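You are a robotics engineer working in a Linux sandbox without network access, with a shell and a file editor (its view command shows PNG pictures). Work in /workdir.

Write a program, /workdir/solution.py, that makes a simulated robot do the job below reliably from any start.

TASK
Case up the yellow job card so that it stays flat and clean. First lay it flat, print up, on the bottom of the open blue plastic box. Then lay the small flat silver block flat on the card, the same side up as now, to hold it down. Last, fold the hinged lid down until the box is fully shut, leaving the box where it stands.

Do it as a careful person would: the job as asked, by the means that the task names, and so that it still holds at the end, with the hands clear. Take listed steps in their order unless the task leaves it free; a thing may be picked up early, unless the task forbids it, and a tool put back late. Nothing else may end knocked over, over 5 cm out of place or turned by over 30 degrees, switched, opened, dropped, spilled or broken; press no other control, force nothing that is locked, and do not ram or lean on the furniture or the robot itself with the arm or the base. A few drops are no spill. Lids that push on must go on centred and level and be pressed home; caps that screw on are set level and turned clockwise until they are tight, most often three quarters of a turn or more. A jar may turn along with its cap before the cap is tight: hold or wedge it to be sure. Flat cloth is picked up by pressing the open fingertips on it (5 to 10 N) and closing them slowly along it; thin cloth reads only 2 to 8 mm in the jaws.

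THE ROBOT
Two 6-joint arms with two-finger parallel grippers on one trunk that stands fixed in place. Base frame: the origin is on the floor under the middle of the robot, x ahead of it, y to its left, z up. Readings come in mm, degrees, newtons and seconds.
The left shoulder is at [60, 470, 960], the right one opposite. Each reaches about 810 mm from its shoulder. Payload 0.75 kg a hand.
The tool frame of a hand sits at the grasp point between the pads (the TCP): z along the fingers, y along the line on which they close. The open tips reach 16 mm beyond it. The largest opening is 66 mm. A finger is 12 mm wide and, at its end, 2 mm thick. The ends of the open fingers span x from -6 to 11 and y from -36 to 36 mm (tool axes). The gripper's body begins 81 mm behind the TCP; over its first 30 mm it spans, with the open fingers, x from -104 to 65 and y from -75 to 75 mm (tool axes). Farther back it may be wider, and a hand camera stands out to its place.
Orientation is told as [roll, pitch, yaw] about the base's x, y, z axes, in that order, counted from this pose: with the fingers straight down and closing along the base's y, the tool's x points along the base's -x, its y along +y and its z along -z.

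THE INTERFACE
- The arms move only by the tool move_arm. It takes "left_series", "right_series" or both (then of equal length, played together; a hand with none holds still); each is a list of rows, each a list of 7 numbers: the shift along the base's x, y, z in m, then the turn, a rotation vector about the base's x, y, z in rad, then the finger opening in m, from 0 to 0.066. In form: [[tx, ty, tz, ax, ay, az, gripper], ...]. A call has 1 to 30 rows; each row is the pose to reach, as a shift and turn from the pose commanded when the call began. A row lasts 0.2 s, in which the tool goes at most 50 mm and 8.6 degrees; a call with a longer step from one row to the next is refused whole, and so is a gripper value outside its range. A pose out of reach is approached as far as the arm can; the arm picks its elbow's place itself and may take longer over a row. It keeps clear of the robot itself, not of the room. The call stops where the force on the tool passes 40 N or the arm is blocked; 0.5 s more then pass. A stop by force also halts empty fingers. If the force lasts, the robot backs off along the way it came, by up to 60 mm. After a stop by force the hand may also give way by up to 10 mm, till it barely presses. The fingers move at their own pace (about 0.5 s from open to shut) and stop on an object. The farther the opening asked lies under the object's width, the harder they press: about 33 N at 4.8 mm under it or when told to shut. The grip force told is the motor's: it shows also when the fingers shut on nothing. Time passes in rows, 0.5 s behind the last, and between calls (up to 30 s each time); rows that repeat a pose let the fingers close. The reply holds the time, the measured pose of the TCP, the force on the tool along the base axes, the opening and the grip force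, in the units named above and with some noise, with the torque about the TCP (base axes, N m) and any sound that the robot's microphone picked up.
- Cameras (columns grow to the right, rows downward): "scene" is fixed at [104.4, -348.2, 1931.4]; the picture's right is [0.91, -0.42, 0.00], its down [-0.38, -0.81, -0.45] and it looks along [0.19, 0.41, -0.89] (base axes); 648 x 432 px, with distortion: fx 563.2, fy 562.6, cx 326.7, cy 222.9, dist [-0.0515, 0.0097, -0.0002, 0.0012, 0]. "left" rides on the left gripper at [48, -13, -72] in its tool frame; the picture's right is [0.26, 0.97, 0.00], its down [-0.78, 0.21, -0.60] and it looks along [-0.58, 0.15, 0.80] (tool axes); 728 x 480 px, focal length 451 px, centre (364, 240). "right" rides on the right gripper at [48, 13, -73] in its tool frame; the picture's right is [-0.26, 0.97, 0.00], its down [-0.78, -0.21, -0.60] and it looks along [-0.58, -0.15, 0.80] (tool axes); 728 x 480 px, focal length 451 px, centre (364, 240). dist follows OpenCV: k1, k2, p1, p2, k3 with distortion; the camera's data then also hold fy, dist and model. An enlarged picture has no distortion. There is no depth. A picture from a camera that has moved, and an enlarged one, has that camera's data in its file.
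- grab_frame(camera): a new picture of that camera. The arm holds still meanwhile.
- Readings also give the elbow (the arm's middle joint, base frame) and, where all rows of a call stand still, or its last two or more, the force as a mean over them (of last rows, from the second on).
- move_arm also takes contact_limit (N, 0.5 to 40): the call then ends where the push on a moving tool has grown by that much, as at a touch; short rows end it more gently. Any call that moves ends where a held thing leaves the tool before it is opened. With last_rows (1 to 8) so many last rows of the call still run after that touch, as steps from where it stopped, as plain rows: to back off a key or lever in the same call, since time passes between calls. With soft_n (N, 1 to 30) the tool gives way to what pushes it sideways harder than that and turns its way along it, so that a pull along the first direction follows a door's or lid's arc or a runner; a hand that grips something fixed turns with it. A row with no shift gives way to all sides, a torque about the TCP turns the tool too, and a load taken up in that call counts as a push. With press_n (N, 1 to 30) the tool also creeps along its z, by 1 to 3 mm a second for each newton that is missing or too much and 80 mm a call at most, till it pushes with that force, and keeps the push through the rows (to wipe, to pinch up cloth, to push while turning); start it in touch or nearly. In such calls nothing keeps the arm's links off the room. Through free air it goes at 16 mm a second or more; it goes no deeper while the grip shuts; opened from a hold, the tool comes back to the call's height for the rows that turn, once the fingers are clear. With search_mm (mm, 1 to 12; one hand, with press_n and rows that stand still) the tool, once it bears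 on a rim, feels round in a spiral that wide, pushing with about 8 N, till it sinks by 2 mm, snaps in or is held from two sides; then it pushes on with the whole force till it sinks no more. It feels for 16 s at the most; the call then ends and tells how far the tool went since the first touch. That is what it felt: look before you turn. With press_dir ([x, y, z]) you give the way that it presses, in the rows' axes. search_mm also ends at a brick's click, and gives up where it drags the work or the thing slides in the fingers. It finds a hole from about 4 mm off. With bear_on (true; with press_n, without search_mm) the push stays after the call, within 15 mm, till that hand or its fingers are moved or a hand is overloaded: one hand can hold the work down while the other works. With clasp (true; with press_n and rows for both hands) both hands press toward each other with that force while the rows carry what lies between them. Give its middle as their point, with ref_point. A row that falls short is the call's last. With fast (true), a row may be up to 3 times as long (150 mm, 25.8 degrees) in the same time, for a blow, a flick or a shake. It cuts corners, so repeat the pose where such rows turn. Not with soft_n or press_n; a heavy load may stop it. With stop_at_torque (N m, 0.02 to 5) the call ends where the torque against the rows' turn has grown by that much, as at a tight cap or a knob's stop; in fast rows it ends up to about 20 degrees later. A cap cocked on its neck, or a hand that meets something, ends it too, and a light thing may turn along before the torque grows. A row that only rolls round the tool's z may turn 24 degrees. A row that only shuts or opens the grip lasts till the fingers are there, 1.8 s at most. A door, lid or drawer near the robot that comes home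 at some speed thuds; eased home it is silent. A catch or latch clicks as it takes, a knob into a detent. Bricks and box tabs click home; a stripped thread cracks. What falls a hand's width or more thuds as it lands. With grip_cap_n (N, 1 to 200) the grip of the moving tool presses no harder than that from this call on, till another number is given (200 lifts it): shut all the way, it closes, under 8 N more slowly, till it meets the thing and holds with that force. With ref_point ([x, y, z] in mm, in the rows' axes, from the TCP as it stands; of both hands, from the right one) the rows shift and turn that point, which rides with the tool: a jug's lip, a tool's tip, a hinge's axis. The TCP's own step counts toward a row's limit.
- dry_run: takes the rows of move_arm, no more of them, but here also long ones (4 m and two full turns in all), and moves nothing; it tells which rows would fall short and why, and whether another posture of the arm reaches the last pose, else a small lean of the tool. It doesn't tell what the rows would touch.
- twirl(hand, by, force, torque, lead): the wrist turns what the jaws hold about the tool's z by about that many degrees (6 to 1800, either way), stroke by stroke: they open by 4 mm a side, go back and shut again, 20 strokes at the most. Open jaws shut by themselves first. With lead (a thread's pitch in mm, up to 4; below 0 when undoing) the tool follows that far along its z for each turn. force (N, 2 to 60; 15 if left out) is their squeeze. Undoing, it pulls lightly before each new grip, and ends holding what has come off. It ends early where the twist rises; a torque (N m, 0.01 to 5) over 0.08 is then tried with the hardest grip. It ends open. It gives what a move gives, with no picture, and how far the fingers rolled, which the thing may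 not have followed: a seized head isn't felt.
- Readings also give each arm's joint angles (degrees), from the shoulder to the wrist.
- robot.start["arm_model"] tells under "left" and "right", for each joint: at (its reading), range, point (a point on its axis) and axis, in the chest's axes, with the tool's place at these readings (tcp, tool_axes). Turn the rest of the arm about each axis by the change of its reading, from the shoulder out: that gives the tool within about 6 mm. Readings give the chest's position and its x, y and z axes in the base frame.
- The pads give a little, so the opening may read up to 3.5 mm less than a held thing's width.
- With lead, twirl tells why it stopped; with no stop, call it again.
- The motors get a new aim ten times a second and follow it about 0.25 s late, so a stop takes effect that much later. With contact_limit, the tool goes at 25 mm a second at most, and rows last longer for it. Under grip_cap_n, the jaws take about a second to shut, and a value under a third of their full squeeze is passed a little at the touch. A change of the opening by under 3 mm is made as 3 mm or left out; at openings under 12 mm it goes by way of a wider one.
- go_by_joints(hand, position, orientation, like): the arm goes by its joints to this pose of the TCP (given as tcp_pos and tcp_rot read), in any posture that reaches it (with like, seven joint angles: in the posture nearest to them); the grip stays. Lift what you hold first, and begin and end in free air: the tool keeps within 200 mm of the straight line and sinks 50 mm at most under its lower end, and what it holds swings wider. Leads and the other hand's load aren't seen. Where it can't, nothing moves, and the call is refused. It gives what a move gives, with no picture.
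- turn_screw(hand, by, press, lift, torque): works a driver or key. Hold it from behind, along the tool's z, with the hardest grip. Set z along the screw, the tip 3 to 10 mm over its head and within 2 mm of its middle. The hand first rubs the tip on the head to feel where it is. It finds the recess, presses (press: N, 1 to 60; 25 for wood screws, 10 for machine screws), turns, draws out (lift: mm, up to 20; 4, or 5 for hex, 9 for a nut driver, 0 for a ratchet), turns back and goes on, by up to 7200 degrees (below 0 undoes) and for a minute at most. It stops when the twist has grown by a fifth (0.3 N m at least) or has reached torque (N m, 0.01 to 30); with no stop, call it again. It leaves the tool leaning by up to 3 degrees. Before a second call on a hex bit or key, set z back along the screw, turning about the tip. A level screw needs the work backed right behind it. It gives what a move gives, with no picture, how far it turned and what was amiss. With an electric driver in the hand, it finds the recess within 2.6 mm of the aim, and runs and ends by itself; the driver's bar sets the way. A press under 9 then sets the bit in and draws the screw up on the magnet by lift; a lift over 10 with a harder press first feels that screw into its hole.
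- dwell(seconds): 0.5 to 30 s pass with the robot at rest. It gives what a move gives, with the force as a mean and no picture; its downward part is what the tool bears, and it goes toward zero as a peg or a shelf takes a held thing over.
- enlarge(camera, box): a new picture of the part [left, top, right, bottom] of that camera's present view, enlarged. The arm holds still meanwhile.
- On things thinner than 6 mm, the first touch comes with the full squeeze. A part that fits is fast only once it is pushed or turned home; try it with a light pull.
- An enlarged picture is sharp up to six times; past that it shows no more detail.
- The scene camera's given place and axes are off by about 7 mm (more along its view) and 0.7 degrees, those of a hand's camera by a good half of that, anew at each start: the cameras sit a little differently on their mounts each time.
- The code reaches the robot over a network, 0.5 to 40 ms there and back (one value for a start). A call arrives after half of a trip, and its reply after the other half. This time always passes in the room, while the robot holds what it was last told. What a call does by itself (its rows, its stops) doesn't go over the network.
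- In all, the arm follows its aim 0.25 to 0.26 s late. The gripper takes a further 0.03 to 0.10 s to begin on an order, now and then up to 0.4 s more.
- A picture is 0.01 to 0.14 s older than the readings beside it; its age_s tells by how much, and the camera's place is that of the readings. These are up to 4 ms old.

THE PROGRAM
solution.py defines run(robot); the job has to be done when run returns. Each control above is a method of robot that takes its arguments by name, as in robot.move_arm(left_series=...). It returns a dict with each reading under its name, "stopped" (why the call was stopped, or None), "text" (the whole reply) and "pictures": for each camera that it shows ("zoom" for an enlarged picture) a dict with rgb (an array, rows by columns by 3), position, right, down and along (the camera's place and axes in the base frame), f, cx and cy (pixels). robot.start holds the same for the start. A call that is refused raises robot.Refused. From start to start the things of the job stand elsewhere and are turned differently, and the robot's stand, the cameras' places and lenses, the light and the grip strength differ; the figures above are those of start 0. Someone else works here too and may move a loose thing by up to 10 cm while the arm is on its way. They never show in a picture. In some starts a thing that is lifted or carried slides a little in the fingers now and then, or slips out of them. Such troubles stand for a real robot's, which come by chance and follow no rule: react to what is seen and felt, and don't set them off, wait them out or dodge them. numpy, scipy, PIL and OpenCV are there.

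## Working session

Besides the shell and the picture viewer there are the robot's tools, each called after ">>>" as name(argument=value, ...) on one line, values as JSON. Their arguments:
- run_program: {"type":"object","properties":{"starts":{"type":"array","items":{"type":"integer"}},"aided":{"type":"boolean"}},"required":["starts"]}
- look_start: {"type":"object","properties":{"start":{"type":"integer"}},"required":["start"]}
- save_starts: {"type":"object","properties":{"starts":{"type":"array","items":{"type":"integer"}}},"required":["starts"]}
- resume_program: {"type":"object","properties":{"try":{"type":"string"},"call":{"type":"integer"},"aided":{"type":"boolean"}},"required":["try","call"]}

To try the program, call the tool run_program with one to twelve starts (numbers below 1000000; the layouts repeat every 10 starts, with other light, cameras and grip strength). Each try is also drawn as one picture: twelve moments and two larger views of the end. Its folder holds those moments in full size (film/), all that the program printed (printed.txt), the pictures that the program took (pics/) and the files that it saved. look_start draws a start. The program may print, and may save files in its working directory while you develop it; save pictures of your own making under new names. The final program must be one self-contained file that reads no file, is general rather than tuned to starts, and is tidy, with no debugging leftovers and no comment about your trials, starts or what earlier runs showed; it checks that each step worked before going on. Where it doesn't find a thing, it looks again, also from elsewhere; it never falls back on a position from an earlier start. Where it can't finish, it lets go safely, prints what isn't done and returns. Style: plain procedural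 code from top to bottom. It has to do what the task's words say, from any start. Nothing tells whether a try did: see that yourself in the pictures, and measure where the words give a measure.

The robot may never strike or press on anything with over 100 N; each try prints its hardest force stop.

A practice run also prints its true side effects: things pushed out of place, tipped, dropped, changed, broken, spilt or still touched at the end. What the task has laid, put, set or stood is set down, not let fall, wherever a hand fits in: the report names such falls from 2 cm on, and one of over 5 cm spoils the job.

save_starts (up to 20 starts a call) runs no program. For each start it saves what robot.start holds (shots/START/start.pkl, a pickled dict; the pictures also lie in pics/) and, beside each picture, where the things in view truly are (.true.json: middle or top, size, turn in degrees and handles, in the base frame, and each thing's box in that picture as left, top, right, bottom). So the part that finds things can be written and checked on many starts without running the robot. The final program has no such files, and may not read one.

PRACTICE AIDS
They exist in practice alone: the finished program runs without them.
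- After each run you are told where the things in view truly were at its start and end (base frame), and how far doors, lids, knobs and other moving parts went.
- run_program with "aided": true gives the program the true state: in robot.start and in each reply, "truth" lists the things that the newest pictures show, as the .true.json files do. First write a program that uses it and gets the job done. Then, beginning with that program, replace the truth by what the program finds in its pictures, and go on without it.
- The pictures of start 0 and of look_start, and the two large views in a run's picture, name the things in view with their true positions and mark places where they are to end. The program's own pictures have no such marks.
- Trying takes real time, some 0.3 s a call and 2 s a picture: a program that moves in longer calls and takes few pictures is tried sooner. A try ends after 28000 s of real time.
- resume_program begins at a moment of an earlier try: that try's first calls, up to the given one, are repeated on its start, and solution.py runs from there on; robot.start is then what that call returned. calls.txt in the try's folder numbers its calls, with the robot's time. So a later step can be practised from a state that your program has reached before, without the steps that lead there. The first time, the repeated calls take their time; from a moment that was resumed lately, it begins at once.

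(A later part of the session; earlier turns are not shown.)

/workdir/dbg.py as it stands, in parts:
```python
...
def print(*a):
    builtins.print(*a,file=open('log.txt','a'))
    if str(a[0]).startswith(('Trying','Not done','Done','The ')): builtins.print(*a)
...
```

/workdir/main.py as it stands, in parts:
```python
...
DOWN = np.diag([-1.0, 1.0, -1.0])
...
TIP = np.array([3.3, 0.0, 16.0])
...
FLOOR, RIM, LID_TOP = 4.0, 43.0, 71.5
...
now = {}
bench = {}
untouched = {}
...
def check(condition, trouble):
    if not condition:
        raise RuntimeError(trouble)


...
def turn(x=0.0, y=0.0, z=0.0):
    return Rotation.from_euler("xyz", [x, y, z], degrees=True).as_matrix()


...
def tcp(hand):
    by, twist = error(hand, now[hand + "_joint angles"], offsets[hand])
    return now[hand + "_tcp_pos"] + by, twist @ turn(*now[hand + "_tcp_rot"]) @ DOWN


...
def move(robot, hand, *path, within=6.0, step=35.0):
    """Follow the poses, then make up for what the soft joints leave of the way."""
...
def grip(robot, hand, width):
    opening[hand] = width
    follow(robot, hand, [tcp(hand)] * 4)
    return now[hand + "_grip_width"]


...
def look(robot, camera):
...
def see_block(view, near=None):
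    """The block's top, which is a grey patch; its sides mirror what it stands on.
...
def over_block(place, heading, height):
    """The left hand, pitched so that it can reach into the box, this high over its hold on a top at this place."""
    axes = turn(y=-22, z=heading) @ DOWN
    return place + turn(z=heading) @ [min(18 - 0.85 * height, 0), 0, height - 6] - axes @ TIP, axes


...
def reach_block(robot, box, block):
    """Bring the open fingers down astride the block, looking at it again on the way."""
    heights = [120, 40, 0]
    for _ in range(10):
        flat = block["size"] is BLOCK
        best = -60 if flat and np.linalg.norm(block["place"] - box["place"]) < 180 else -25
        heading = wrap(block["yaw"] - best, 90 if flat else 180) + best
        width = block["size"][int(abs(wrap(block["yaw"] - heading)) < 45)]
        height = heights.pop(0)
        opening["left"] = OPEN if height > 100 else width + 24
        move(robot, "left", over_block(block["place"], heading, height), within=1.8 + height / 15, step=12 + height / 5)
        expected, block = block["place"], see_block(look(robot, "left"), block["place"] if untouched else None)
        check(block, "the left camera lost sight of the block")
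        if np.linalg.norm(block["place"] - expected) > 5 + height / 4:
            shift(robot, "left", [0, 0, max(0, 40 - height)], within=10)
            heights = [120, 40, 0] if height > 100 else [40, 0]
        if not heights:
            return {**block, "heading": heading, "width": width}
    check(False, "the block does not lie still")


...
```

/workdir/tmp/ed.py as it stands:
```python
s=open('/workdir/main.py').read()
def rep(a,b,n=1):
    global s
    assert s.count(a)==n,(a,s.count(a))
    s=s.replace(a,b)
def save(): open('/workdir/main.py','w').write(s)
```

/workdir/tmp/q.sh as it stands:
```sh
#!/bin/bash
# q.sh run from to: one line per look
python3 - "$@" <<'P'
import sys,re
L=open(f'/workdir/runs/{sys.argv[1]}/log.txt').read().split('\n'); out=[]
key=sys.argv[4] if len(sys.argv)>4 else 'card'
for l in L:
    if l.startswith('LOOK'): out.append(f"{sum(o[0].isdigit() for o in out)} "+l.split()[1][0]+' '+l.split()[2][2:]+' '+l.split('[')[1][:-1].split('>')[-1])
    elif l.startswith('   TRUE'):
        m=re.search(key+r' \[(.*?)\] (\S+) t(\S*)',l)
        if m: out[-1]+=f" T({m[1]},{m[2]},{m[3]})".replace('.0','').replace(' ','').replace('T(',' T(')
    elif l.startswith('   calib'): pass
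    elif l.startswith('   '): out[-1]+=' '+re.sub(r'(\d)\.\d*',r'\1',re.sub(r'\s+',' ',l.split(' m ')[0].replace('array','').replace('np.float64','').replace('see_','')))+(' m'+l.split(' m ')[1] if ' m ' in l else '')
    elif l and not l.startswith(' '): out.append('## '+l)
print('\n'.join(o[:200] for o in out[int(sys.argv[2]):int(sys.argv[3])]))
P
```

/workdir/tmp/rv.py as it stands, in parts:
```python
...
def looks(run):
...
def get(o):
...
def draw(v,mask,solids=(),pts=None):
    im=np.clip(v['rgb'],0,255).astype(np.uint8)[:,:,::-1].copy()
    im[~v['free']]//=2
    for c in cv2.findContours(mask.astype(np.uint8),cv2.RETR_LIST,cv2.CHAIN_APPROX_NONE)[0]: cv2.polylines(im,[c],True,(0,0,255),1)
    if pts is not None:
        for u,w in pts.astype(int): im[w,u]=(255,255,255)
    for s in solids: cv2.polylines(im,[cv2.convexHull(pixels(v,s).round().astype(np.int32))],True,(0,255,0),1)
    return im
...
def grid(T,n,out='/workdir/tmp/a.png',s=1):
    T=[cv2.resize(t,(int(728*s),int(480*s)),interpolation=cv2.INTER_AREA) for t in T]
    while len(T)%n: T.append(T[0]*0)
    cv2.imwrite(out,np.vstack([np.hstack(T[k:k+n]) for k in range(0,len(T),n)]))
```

```bash
cd /workdir/tmp && cat > t10.py <<'E'
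from rv import *
bench.update(height=900,doubt=40)
L=looks('030_start65'); T=[]
idx=[i for i,o in enumerate(L) if any('see_block None' in k for k in o['rest'])]; print(idx)
for i in (idx[0]-1,idx[0],idx[1],idx[-1]):
    o=L[i]; v=get(o); print(i,o['head'],o['rest'][:1],o['w'])
    T.append(draw(v,(v['warmth']<-.22)&(v['warmth']>-1.3)&v['free']))
grid(T,2)
E
python3 t10.py | cut -c1-200; grep -n -A14 "LOOK left t=493.9" ../runs/030_start65/log.txt | cut -c1-160
```

```text
[45, 51, 57, 63, 69, 75]
44 LOOK left t=495.6 [put_block>reach_block] ['   TRUE  card [457.0, 37.0, 905.0] -92.0 t0 | block [463.0, 33.0, 911.0] 132.0 t0 | x lid [571.0, 20.0, 1010.0] 105.0 t | h box [459.0, 20.0, 922.0] -90.
45 LOOK left t=499.1 [put_block>reach_block] ['   TRUE  card [458.0, 35.0, 905.0] -92.0 t0 | block [464.0, 32.0, 911.0] 132.0 t0 | x lid [571.0, 20.0, 1010.0] 105.0 t | h box [459.0, 20.0, 922.0] -90.
51 LOOK left t=519.8 [put_block>reach_block] ['   TRUE  card [453.0, 40.0, 905.0] -91.0 t0 | block [460.0, 36.0, 911.0] 133.0 t0 | x lid [571.0, 20.0, 1010.0] 105.0 t | h box [459.0, 20.0, 922.0] -90.
75 LOOK left t=598.1 [put_block>reach_block] ['   TRUE  card [448.0, 45.0, 905.0] -90.0 t0 | block [456.0, 42.0, 911.0] 133.0 t0 | x lid [571.0, 21.0, 1010.0] 105.0 t | h box [459.0, 21.0, 922.0] -90.
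290:LOOK left t=493.9 [put_block>reach_block]
291-   TRUE  card [457.0, 37.0, 905.0] -92.0 t0 | block [463.0, 33.0, 911.0] 132.0 t0 | x lid [571.0, 20.0, 1010.0] 105.0 t | h box [459.0, 20.0, 922.0] -90.0 t
292-   see_block [469.   30.7 911.4] yaw 42.2 lean [-0.2 -0.5] m 0.85  h9 print 0.30
293- l t=495.6 [put_block>reach_block] [454.5  48.  960.7] err [-1.8  3.2 -0.8] 0.9 F 19 w 49.0 
294-LOOK left t=495.6 [put_block>reach_block]
295-   TRUE  card [457.0, 37.0, 905.0] -92.0 t0 | block [463.0, 33.0, 911.0] 132.0 t0 | x lid [571.0, 20.0, 1010.0] 105.0 t | h box [459.0, 20.0, 922.0] -90.0 t
296-   see_block [466.9  31.7 914.2] yaw 42.1 lean [-0.3 -0.7] m 0.86  h9 print 0.29
297- l t=496.9 [put_block>reach_block] [464.9  33.4 926.3] err [ 0.  -0.5  2.1] 0.5 F 16 w 49.0 
298- l t=497.6 [put_block>reach_block] [465.3  32.4 926.2] err [ 0.4 -1.5  2. ] 0.8 F 21 w 49.0 
299- l t=498.4 [put_block>reach_block] [465.5  32.1 926.1] err [ 0.6 -1.8  1.9] 0.3 F 20 w 49.0 
300- l t=499.1 [put_block>reach_block] [465.7  32.2 925.9] err [ 0.8 -1.7  1.7] 0.2 F 15 w 48.7 
301-LOOK left t=499.1 [put_block>reach_block]
302-   TRUE  card [458.0, 35.0, 905.0] -92.0 t0 | block [464.0, 32.0, 911.0] 132.0 t0 | x lid [571.0, 20.0, 1010.0] 105.0 t | h box [459.0, 20.0, 922.0] -90.0 t
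303-   see_block None
304-Trying to: the left camera lost sight of the block
```

View /workdir/tmp/a.png

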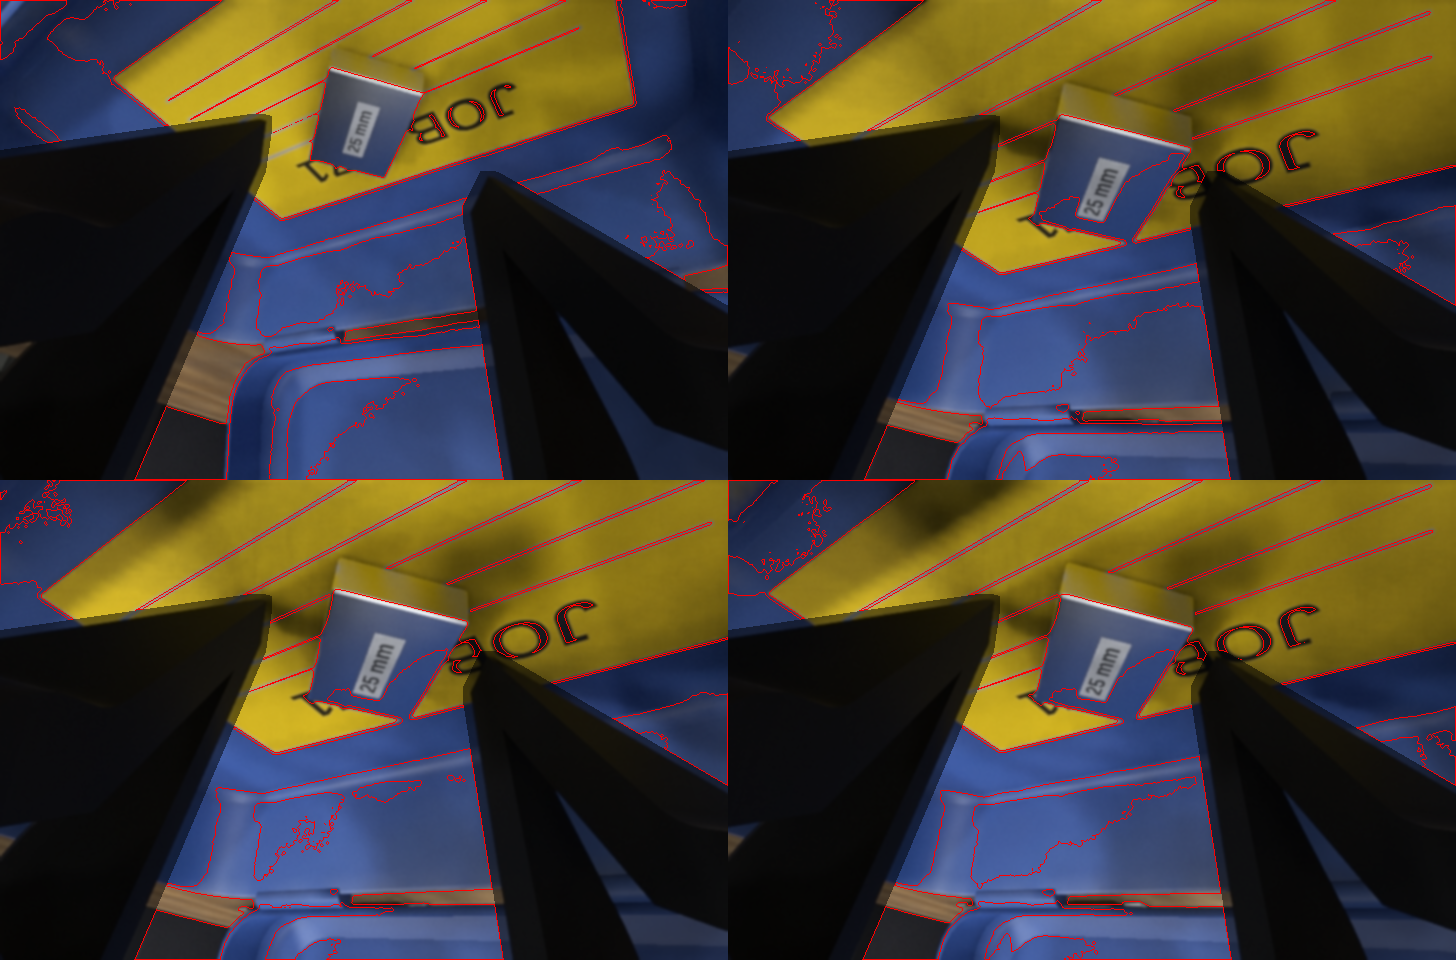

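```bash
cd /workdir && python3 - <<'E'
exec(open('tmp/ed.py').read())
rep('''        expected, block = block["place"], see_block(look(robot, "left"), block["place"] if untouched else None)
        check(block, "the left camera lost sight of the block")
''','''        expected, seen = block["place"], see_block(look(robot, "left"), block["place"] if untouched else None)
        check(seen or height == 0, "the left camera lost sight of the block")
        block = seen or block
''')
rep("0, height - 6] - axes @ TIP","0, height - 5] - axes @ TIP")
save()
E
cat > e12.py <<'E'

_lay=lay_block
pending=[2]
def lay_block(robot, box, card, base, axes):
    if pending[0]:
        pending[0]-=1
        rg=np.random.default_rng(int(now['pictures'].get('left',{'rgb':np.array([int(now['time']*10)])})['rgb'].sum()))
        s=rg.uniform(0.35,1); t=rg.uniform(-15,15)
        p,r=tcp("left"); high=box["place"][2]+RIM+37
        goal=np.r_[(box["place"]+[-25,45,0])[:2],high]; start=np.r_[(untouched['place'])[:2],high]
        move(robot,"left",(np.r_[p[:2],high],r),within=10)
        move(robot,"left",(start+s*(goal-start),turn(y=-22+t,z=-45)@DOWN),within=8)
        grip(robot,"left",45)
        check(False,f"INJECTED drop {(start+s*(goal-start)-box['place']).round()} {t:.0f}")
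    _lay(robot, box, card, base, axes)
E
cat main.py dbg.py e12.py > solution.py
```

```text
(no output)
```

>>> run_program(starts=[81,82,83,84,85], aided=true)

```text
start 81: the program ran to its end; ended at 307 s after 245 calls; force stops 0; side effects: none; picture: runs/031_start81/film.png
truly, at the start (base frame, mm): job card middle [440.0, -220.0, 901.0], turned -90.0 degrees; lunch box top [460.0, 20.0, 904.0], turned -90.0 degrees; gauge block middle [420.0, 230.0, 904.0], turned 0.0 degrees; lunch box lid middle [572.0, 20.0, 1010.0], turned to 105.0 degrees (shut 0.0, open 105.0); lunch box middle [460.0, 20.0, 921.0], turned -90.0 degrees; rubber stamp middle [620.0, 200.0, 939.0], turned -90.0 degrees
truly, at the end (base frame, mm): job card middle [460.0, 34.0, 905.0], turned -91.0 degrees; lunch box top [460.0, 20.0, 904.0], turned -90.0 degrees; gauge block middle [439.0, 58.0, 911.0], turned -45.0 degrees; lunch box lid middle [572.0, 20.0, 1010.0], turned to 105.0 degrees (shut 0.0, open 105.0); parts carton middle [460.0, 520.0, 935.0], turned -88.0 degrees; rubber stamp middle [620.0, 200.0, 939.0], turned -90.0 degrees
truly, parts that move: lunch box lid turns from 0 (shut) to 105 (open) degrees: 105 at the start, 105 to 105 on the way, 105 at the end; stamps drawer slides from 0 (shut) to 368 (open) mm: 0 at the start, 0 to 0 on the way, 0 at the end; job clock mode dial turns from 0 (shut) to 70 (open) degrees: -0 at the start, -0 to -0 on the way, -0 at the end
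Trying to lay the block on the card: INJECTED drop [-25.  46.  80.] 6
Trying to lay the block on the card: the left camera lost sight of the block
Trying to lay the block on the card: the left camera lost sight of the block
Trying to lay the block on the card: the left camera lost sight of the block
Trying to lay the block on the card: the left camera lost sight of the block
Trying to lay the block on the card: the left camera lost sight of the block
Trying to lay the block on the card: the left camera lost sight of the block
Trying to lay the block on the card: the left camera lost sight of the block
Trying to lay the block on the card: the left camera lost sight of the block
Not done: lay the block on the card; shut the lid

start 82: the program ran to its end; ended at 233 s after 189 calls; force stops 0; side effects: none; picture: runs/031_start82/film.png
truly, at the start (base frame, mm): job card middle [390.0, -270.0, 901.0], turned -90.0 degrees; lunch box top [410.0, -30.0, 904.0], turned -90.0 degrees; gauge block middle [370.0, 180.0, 904.0], turned 0.0 degrees; lunch box lid middle [522.0, -30.0, 1010.0], turned to 105.0 degrees (shut 0.0, open 105.0); parts carton middle [410.0, 470.0, 935.0], turned -88.0 degrees; lunch box middle [410.0, -30.0, 921.0], turned -90.0 degrees; parts carton middle [410.0, 730.0, 935.0], turned -90.0 degrees
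truly, at the end (base frame, mm): job card middle [404.0, -1.0, 905.0], turned -89.0 degrees; lunch box top [411.0, -29.0, 904.0], turned -90.0 degrees; gauge block middle [378.0, 23.0, 911.0], turned -42.0 degrees; lunch box lid middle [408.0, -29.0, 967.0], turned to -0.0 degrees (shut 0.0, open 105.0); parts carton middle [410.0, 470.0, 935.0], turned -88.0 degrees; rubber stamp middle [570.0, 150.0, 939.0], turned -90.0 degrees
truly, parts that move: lunch box lid turns from 0 (shut) to 105 (open) degrees: 105 at the start, -0 to 105 on the way, -0 at the end; stamps drawer slides from 0 (shut) to 368 (open) mm: 0 at the start, 0 to 0 on the way, 0 at the end; job clock mode dial turns from 0 (shut) to 70 (open) degrees: -0 at the start, -0 to -0 on the way, -0 at the end; job clock punch button slides from 0 (shut) to 5 (open) mm: -0 at the start, -0 to -0 on the way, -0 at the end
Trying to lay the block on the card: INJECTED drop [-33. 127.  80.] 8
Trying to lay the block on the card: INJECTED drop [-25.  48.  80.] 11
Done: the card lies under the block in the shut box.

start 83: the program ran to its end; ended at 670 s after 511 calls; force stops 7, the hardest at 40 N; side effects: lunch box was pushed out of place; picture: runs/031_start83/film.png
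truly, at the start (base frame, mm): job card middle [390.0, -270.0, 901.0], turned -90.0 degrees; lunch box top [410.0, -30.0, 904.0], turned -90.0 degrees; gauge block middle [370.0, 180.0, 904.0], turned 0.0 degrees; lunch box lid middle [522.0, -30.0, 1010.0], turned to 105.0 degrees (shut 0.0, open 105.0); parts carton middle [410.0, 470.0, 935.0], turned -88.0 degrees; lunch box middle [410.0, -30.0, 921.0], turned -90.0 degrees; parts carton middle [410.0, 730.0, 935.0], turned -90.0 degrees
truly, at the end (base frame, mm): job card middle [449.0, -134.0, 905.0], turned -84.0 degrees; lunch box top [451.0, -155.0, 904.0], turned -86.0 degrees; gauge block middle [415.0, -82.0, 911.0], turned -42.0 degrees; lunch box lid middle [563.0, -146.0, 1010.0], turned to 105.0 degrees (shut 0.0, open 105.0); parts carton middle [410.0, 470.0, 935.0], turned -88.0 degrees; lunch box middle [451.0, -155.0, 921.0], turned -86.0 degrees; parts carton middle [410.0, 730.0, 935.0], turned -90.0 degrees; rubber stamp middle [570.0, 150.0, 939.0], turned -90.0 degrees
truly, parts that move: lunch box lid turns from 0 (shut) to 105 (open) degrees: 105 at the start, 105 to 105 on the way, 105 at the end; stamps drawer slides from 0 (shut) to 368 (open) mm: 0 at the start, 0 to 0 on the way, 0 at the end; job clock punch button slides from 0 (shut) to 5 (open) mm: -0 at the start, -0 to -0 on the way, -0 at the end; job clock mode dial turns from 0 (shut) to 70 (open) degrees: -0 at the start, -0 to -0 on the way, -0 at the end
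Trying to lay the block on the card: INJECTED drop [-28.  79.  80.] 12
Trying to lay the block on the card: stopped in row 1 (left hand): the force on the tool passed its limit at 40 N (the readings are from after the stop); the commanded pose is now the measured one
Trying to lay the block on the card: the block is not to be seen
Trying to lay the block on the card: stopped in row 14 (left hand): the force on the tool passed its limit at 40 N (the readings are from after the stop); the commanded pose is now the measured one
Trying to lay the block on the card: stopped in row 14 (left hand): the force on the tool passed its limit at 40 N (the readings are from after the stop); the commanded pose is now the measured one
Trying to lay the block on the card: stopped in row 14 (left hand): the force on the tool passed its limit at 40 N (the readings are from after the stop); the commanded pose is now the measured one
Trying to lay the block on the card: stopped in row 14 (left hand): the force on the tool passed its limit at 40 N (the readings are from after the stop); the commanded pose is now the measured one
Trying to lay the block on the card: stopped in row 14 (left hand): the force on the tool passed its limit at 40 N (the readings are from after the stop); the commanded pose is now the measured one
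Trying to lay the block on the card: stopped in row 14 (left hand): the force on the tool passed its limit at 40 N (the readings are from after the stop); the commanded pose is now the measured one
Not done: lay the block on the card; shut the lid

start 84: the program ran to its end; ended at 622 s after 512 calls; force stops 0; side effects: gauge block was dropped, not set down; picture: runs/031_start84/film.png
truly, at the start (base frame, mm): job card middle [440.0, -220.0, 901.0], turned -90.0 degrees; lunch box top [460.0, 20.0, 904.0], turned -90.0 degrees; gauge block middle [420.0, 230.0, 904.0], turned 0.0 degrees; lunch box lid middle [572.0, 20.0, 1010.0], turned to 105.0 degrees (shut 0.0, open 105.0); lunch box middle [460.0, 20.0, 921.0], turned -90.0 degrees; rubber stamp middle [620.0, 200.0, 939.0], turned -90.0 degrees
truly, at the end (base frame, mm): job card middle [458.0, 34.0, 909.0], turned -91.0 degrees; lunch box top [460.0, 20.0, 904.0], turned -90.0 degrees; gauge block middle [431.0, 95.0, 910.0], turned -56.0 degrees; lunch box lid middle [572.0, 20.0, 1010.0], turned to 105.0 degrees (shut 0.0, open 105.0); parts carton middle [460.0, 520.0, 935.0], turned -88.0 degrees; rubber stamp middle [620.0, 200.0, 939.0], turned -90.0 degrees
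truly, parts that move: lunch box lid turns from 0 (shut) to 105 (open) degrees: 105 at the start, 105 to 105 on the way, 105 at the end; stamps drawer slides from 0 (shut) to 368 (open) mm: 0 at the start, 0 to 0 on the way, 0 at the end; job clock punch button slides from 0 (shut) to 5 (open) mm: -0 at the start, -0 to -0 on the way, -0 at the end; job clock mode dial turns from 0 (shut) to 70 (open) degrees: -0 at the start, -0 to -0 on the way, -0 at the end
Trying to lay the block on the card: INJECTED drop [-28.  66.  80.] 8
Trying to lay the block on the card: the block is not to be seen
Trying to lay the block on the card: the block is not to be seen
Trying to lay the block on the card: the block is not to be seen
Trying to lay the block on the card: the block is not to be seen
Trying to lay the block on the card: the block is not to be seen
Trying to lay the block on the card: the block is not to be seen
Trying to lay the block on the card: the block is not to be seen
Trying to lay the block on the card: the block is not to be seen
Not done: lay the block on the card; shut the lid

start 85: the program ran to its end; ended at 304 s after 243 calls; force stops 0; side effects: none; picture: runs/031_start85/film.png
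truly, at the start (base frame, mm): job card middle [440.0, -220.0, 901.0], turned -90.0 degrees; lunch box top [460.0, 20.0, 904.0], turned -90.0 degrees; gauge block middle [420.0, 230.0, 904.0], turned 0.0 degrees; lunch box lid middle [572.0, 20.0, 1010.0], turned to 105.0 degrees (shut 0.0, open 105.0); parts carton middle [460.0, 520.0, 935.0], turned -88.0 degrees; parts carton middle [460.0, 780.0, 935.0], turned -90.0 degrees
truly, at the end (base frame, mm): job card middle [458.0, 38.0, 905.0], turned -90.0 degrees; lunch box top [460.0, 20.0, 904.0], turned -90.0 degrees; gauge block middle [437.0, 68.0, 911.0], turned -46.0 degrees; lunch box lid middle [572.0, 20.0, 1010.0], turned to 105.0 degrees (shut 0.0, open 105.0); parts carton middle [460.0, 520.0, 935.0], turned -88.0 degrees; rubber stamp middle [620.0, 200.0, 939.0], turned -90.0 degrees
truly, parts that move: lunch box lid turns from 0 (shut) to 105 (open) degrees: 105 at the start, 105 to 105 on the way, 105 at the end; stamps drawer slides from 0 (shut) to 368 (open) mm: 0 at the start, 0 to 0 on the way, 0 at the end; job clock punch button slides from 0 (shut) to 5 (open) mm: -0 at the start, -0 to -0 on the way, -0 at the end; job clock mode dial turns from 0 (shut) to 70 (open) degrees: -0 at the start, -0 to -0 on the way, -0 at the end
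Trying to lay the block on the card: INJECTED drop [-26.  50.  80.] 7
Trying to lay the block on the card: the left camera lost sight of the block
Trying to lay the block on the card: the left camera lost sight of the block
Trying to lay the block on the card: the left camera lost sight of the block
Trying to lay the block on the card: the left camera lost sight of the block
Trying to lay the block on the card: the left camera lost sight of the block
Trying to lay the block on the card: the left camera lost sight of the block
Trying to lay the block on the card: the left camera lost sight of the block
Trying to lay the block on the card: the left camera lost sight of the block
Not done: lay the block on the card; shut the lid
```

```bash
cd /workdir; for s in 81 83 84 85; do echo == $s; tmp/q.sh 031_start$s 0 200 block 2>&1 | sed -e 's/box \[.*105.0//' -e 's/card_in origin[^m]*m0...//g' | cut -c1-130 | grep -A8 -m1 INJECTED; done; grep -n -B7 -A8 -m1 "passed its limit" runs/031_start83/log.txt | cut -c1-170
```

```text
== 81
## Trying to lay the block on the card: INJECTED drop [-25.  46.  80.] 6
33 s 145.5 search T(439,58,911,-45,0)  
34 l 148.7 observe T(439,58,911,-45,0)        block_on_card T
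35 l 153.3 see_dropped_block T(439,58,911,-45,0)  block None
36 l 155.3 see_dropped_block T(439,58,911,-45,0)  block None
37 l 158.5 see_dropped_block T(439,58,911,-45,0)  block [442 59 906] yaw 44 lean [-0 -1] m0.73  h9 print 0.15
38 l 160.4 reach_block T(439,58,911,-45,0)  block None
## Trying to lay the block on the card: the left camera lost sight of the block
39 s 165.5 search T(439,58,911,-45,0)  
== 83
## Trying to lay the block on the card: INJECTED drop [-28.  79.  80.] 12
33 s 143.7 search T(380,46,910,-45,5)  
34 l 147.0 observe T(380,46,910,-45,5)        block_on_card 
35 l 151.4 see_dropped_block T(380,46,910,-45,5)  block None
36 l 153.5 see_dropped_block T(380,46,910,-45,5)  block None
37 l 156.7 see_dropped_block T(380,46,910,-45,5)  block None
38 s 160.3 search T(380,46,910,-45,5)  block None
39 l 162.3 search T(380,46,910,-45,5)  block None
40 r 167.1 search T(380,46,910,-45,5)  block None
== 84
## Trying to lay the block on the card: INJECTED drop [-28.  66.  80.] 8
36 s 153.7 search T(431,95,910,-56,4)  
37 l 157.0 observe T(431,95,910,-56,4)        block_on_card 
38 l 161.6 see_dropped_block T(431,95,910,-56,4)  block None
39 l 163.6 see_dropped_block T(431,95,910,-56,4)  block None
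40 l 166.8 see_dropped_block T(431,95,910,-56,4)  block None
41 s 170.2 search T(431,95,910,-56,4)  block None
42 l 172.2 search T(431,95,910,-56,4)  block None
43 r 177.0 search T(431,95,910,-56,4)  block None
== 85
## Trying to lay the block on the card: INJECTED drop [-26.  50.  80.] 7
33 s 139.5 search T(437,68,911,-46,0)  
34 l 142.9 observe T(437,68,911,-46,0)        block_on_card True
35 l 147.4 see_dropped_block T(437,68,911,-46,0)  block None
36 l 149.6 see_dropped_block T(437,68,911,-46,0)  block None
37 l 152.8 see_dropped_block T(437,68,911,-46,0)  block [440 63 905] yaw 43 lean [-0 -1] m0.74  h9 print 0.15
38 l 155.4 reach_block T(437,68,911,-46,0)  block None
## Trying to lay the block on the card: the left camera lost sight of the block
39 s 160.5 search T(437,68,911,-46,0)  
271-LOOK right t=196.9 [put_block>search]
272-   TRUE  card [409.0, -11.0, 909.0] -90.0 t5 | block [380.0, 46.0, 910.0] -45.0 t5 | x lid [522.0, -30.0, 1010.0] 105.0 t
273-   see_block [ 800.5 -433.1  915.6] yaw -79.5 lean [ 0.2 -0.9] m 0.42  h9 print 0.26
274- r t=197.8 [put_block>search>park] [ 279.2 -541.  1175.9] err [ 0.1 -0.   0.1] 0.1 F 17 w 66.0 
275- r t=199.8 [put_block>search>park] [ 299.9 -412.3 1153.4] err [-0.2 -2.2  3.2] 0.5 F 4 w 66.0 
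276- l t=203.2 [put_block>reach_block] [438.8   4.7 928. ] err [-276.3  453.6 -118.7] 1.2 F 28 w 65.5 
277- l t=204.0 [put_block>reach_block] [439.5   2.4 928.2] err [ 5.3  0.8 12.8] 1.5 F 31 w 65.6 
278: l t=205.2 [put_block>reach_block] [439.6   1.4 928.2] err [ 5.4 -0.2 12.8] 1.8 F 18 w 66.0  stopped in row 1 (left hand): the force on the tool passed its limit at 4
279-Trying to lay the block on the card: stopped in row 1 (left hand): the force on the tool passed its limit at 40 N (the readings are from after the stop); the commande
280- l t=206.7 [withdraw>park] [ 408.5   53.5 1064.5] err [-31.1  52.  -55.7] 1.5 F 11 w 66.0 
281- l t=209.5 [withdraw>park] [ 303.2  409.6 1175.3] err [ 3.2 -0.3 25.1] 2.7 F 13 w 66.0 
282- r t=210.3 [withdraw>park] [ 299.7 -411.  1153.1] err [0. 0. 0.] 0.0 F 3 w 66.0 
283- r t=211.0 [withdraw>park] [ 300.4 -410.8 1152.4] err [ 0.3 -0.7  2.2] 0.4 F 11 w 66.0 
284-LOOK scene t=211.0 [put_block>find_box>search]
285-   TRUE  card [428.0, -54.0, 907.0] -87.0 t2 | block [397.0, 1.0, 910.0] -43.0 t2 | x lid [541.0, -69.0, 1010.0] 105.0 t | h box [429.0, -73.0, 921.0] -88.0 t0
286-   see_box [434.4 -67.7 897.1] yaw 2.9 lean [-0.5  0.5] m 0.91 105.0
```

```bash
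cd /workdir/tmp && cat > t10.py <<'E'
from rv import *
bench.update(height=900,doubt=40)
T=[]
for s in (81,83,84,85):
    L=looks(f'031_start{s}')
    i=[i for i,o in enumerate(L) if 'see_dropped' in o['head']][0]
    for k in (i-1,i,i+1):
        o=L[k]; v=get(o)
        T.append(draw(v,(v['warmth']<-.22)&(v['warmth']>-1.3)&v['free']))
grid(T,3,s=0.7)
E
python3 t10.py | cut -c1-200
```

```text
(no output)
```

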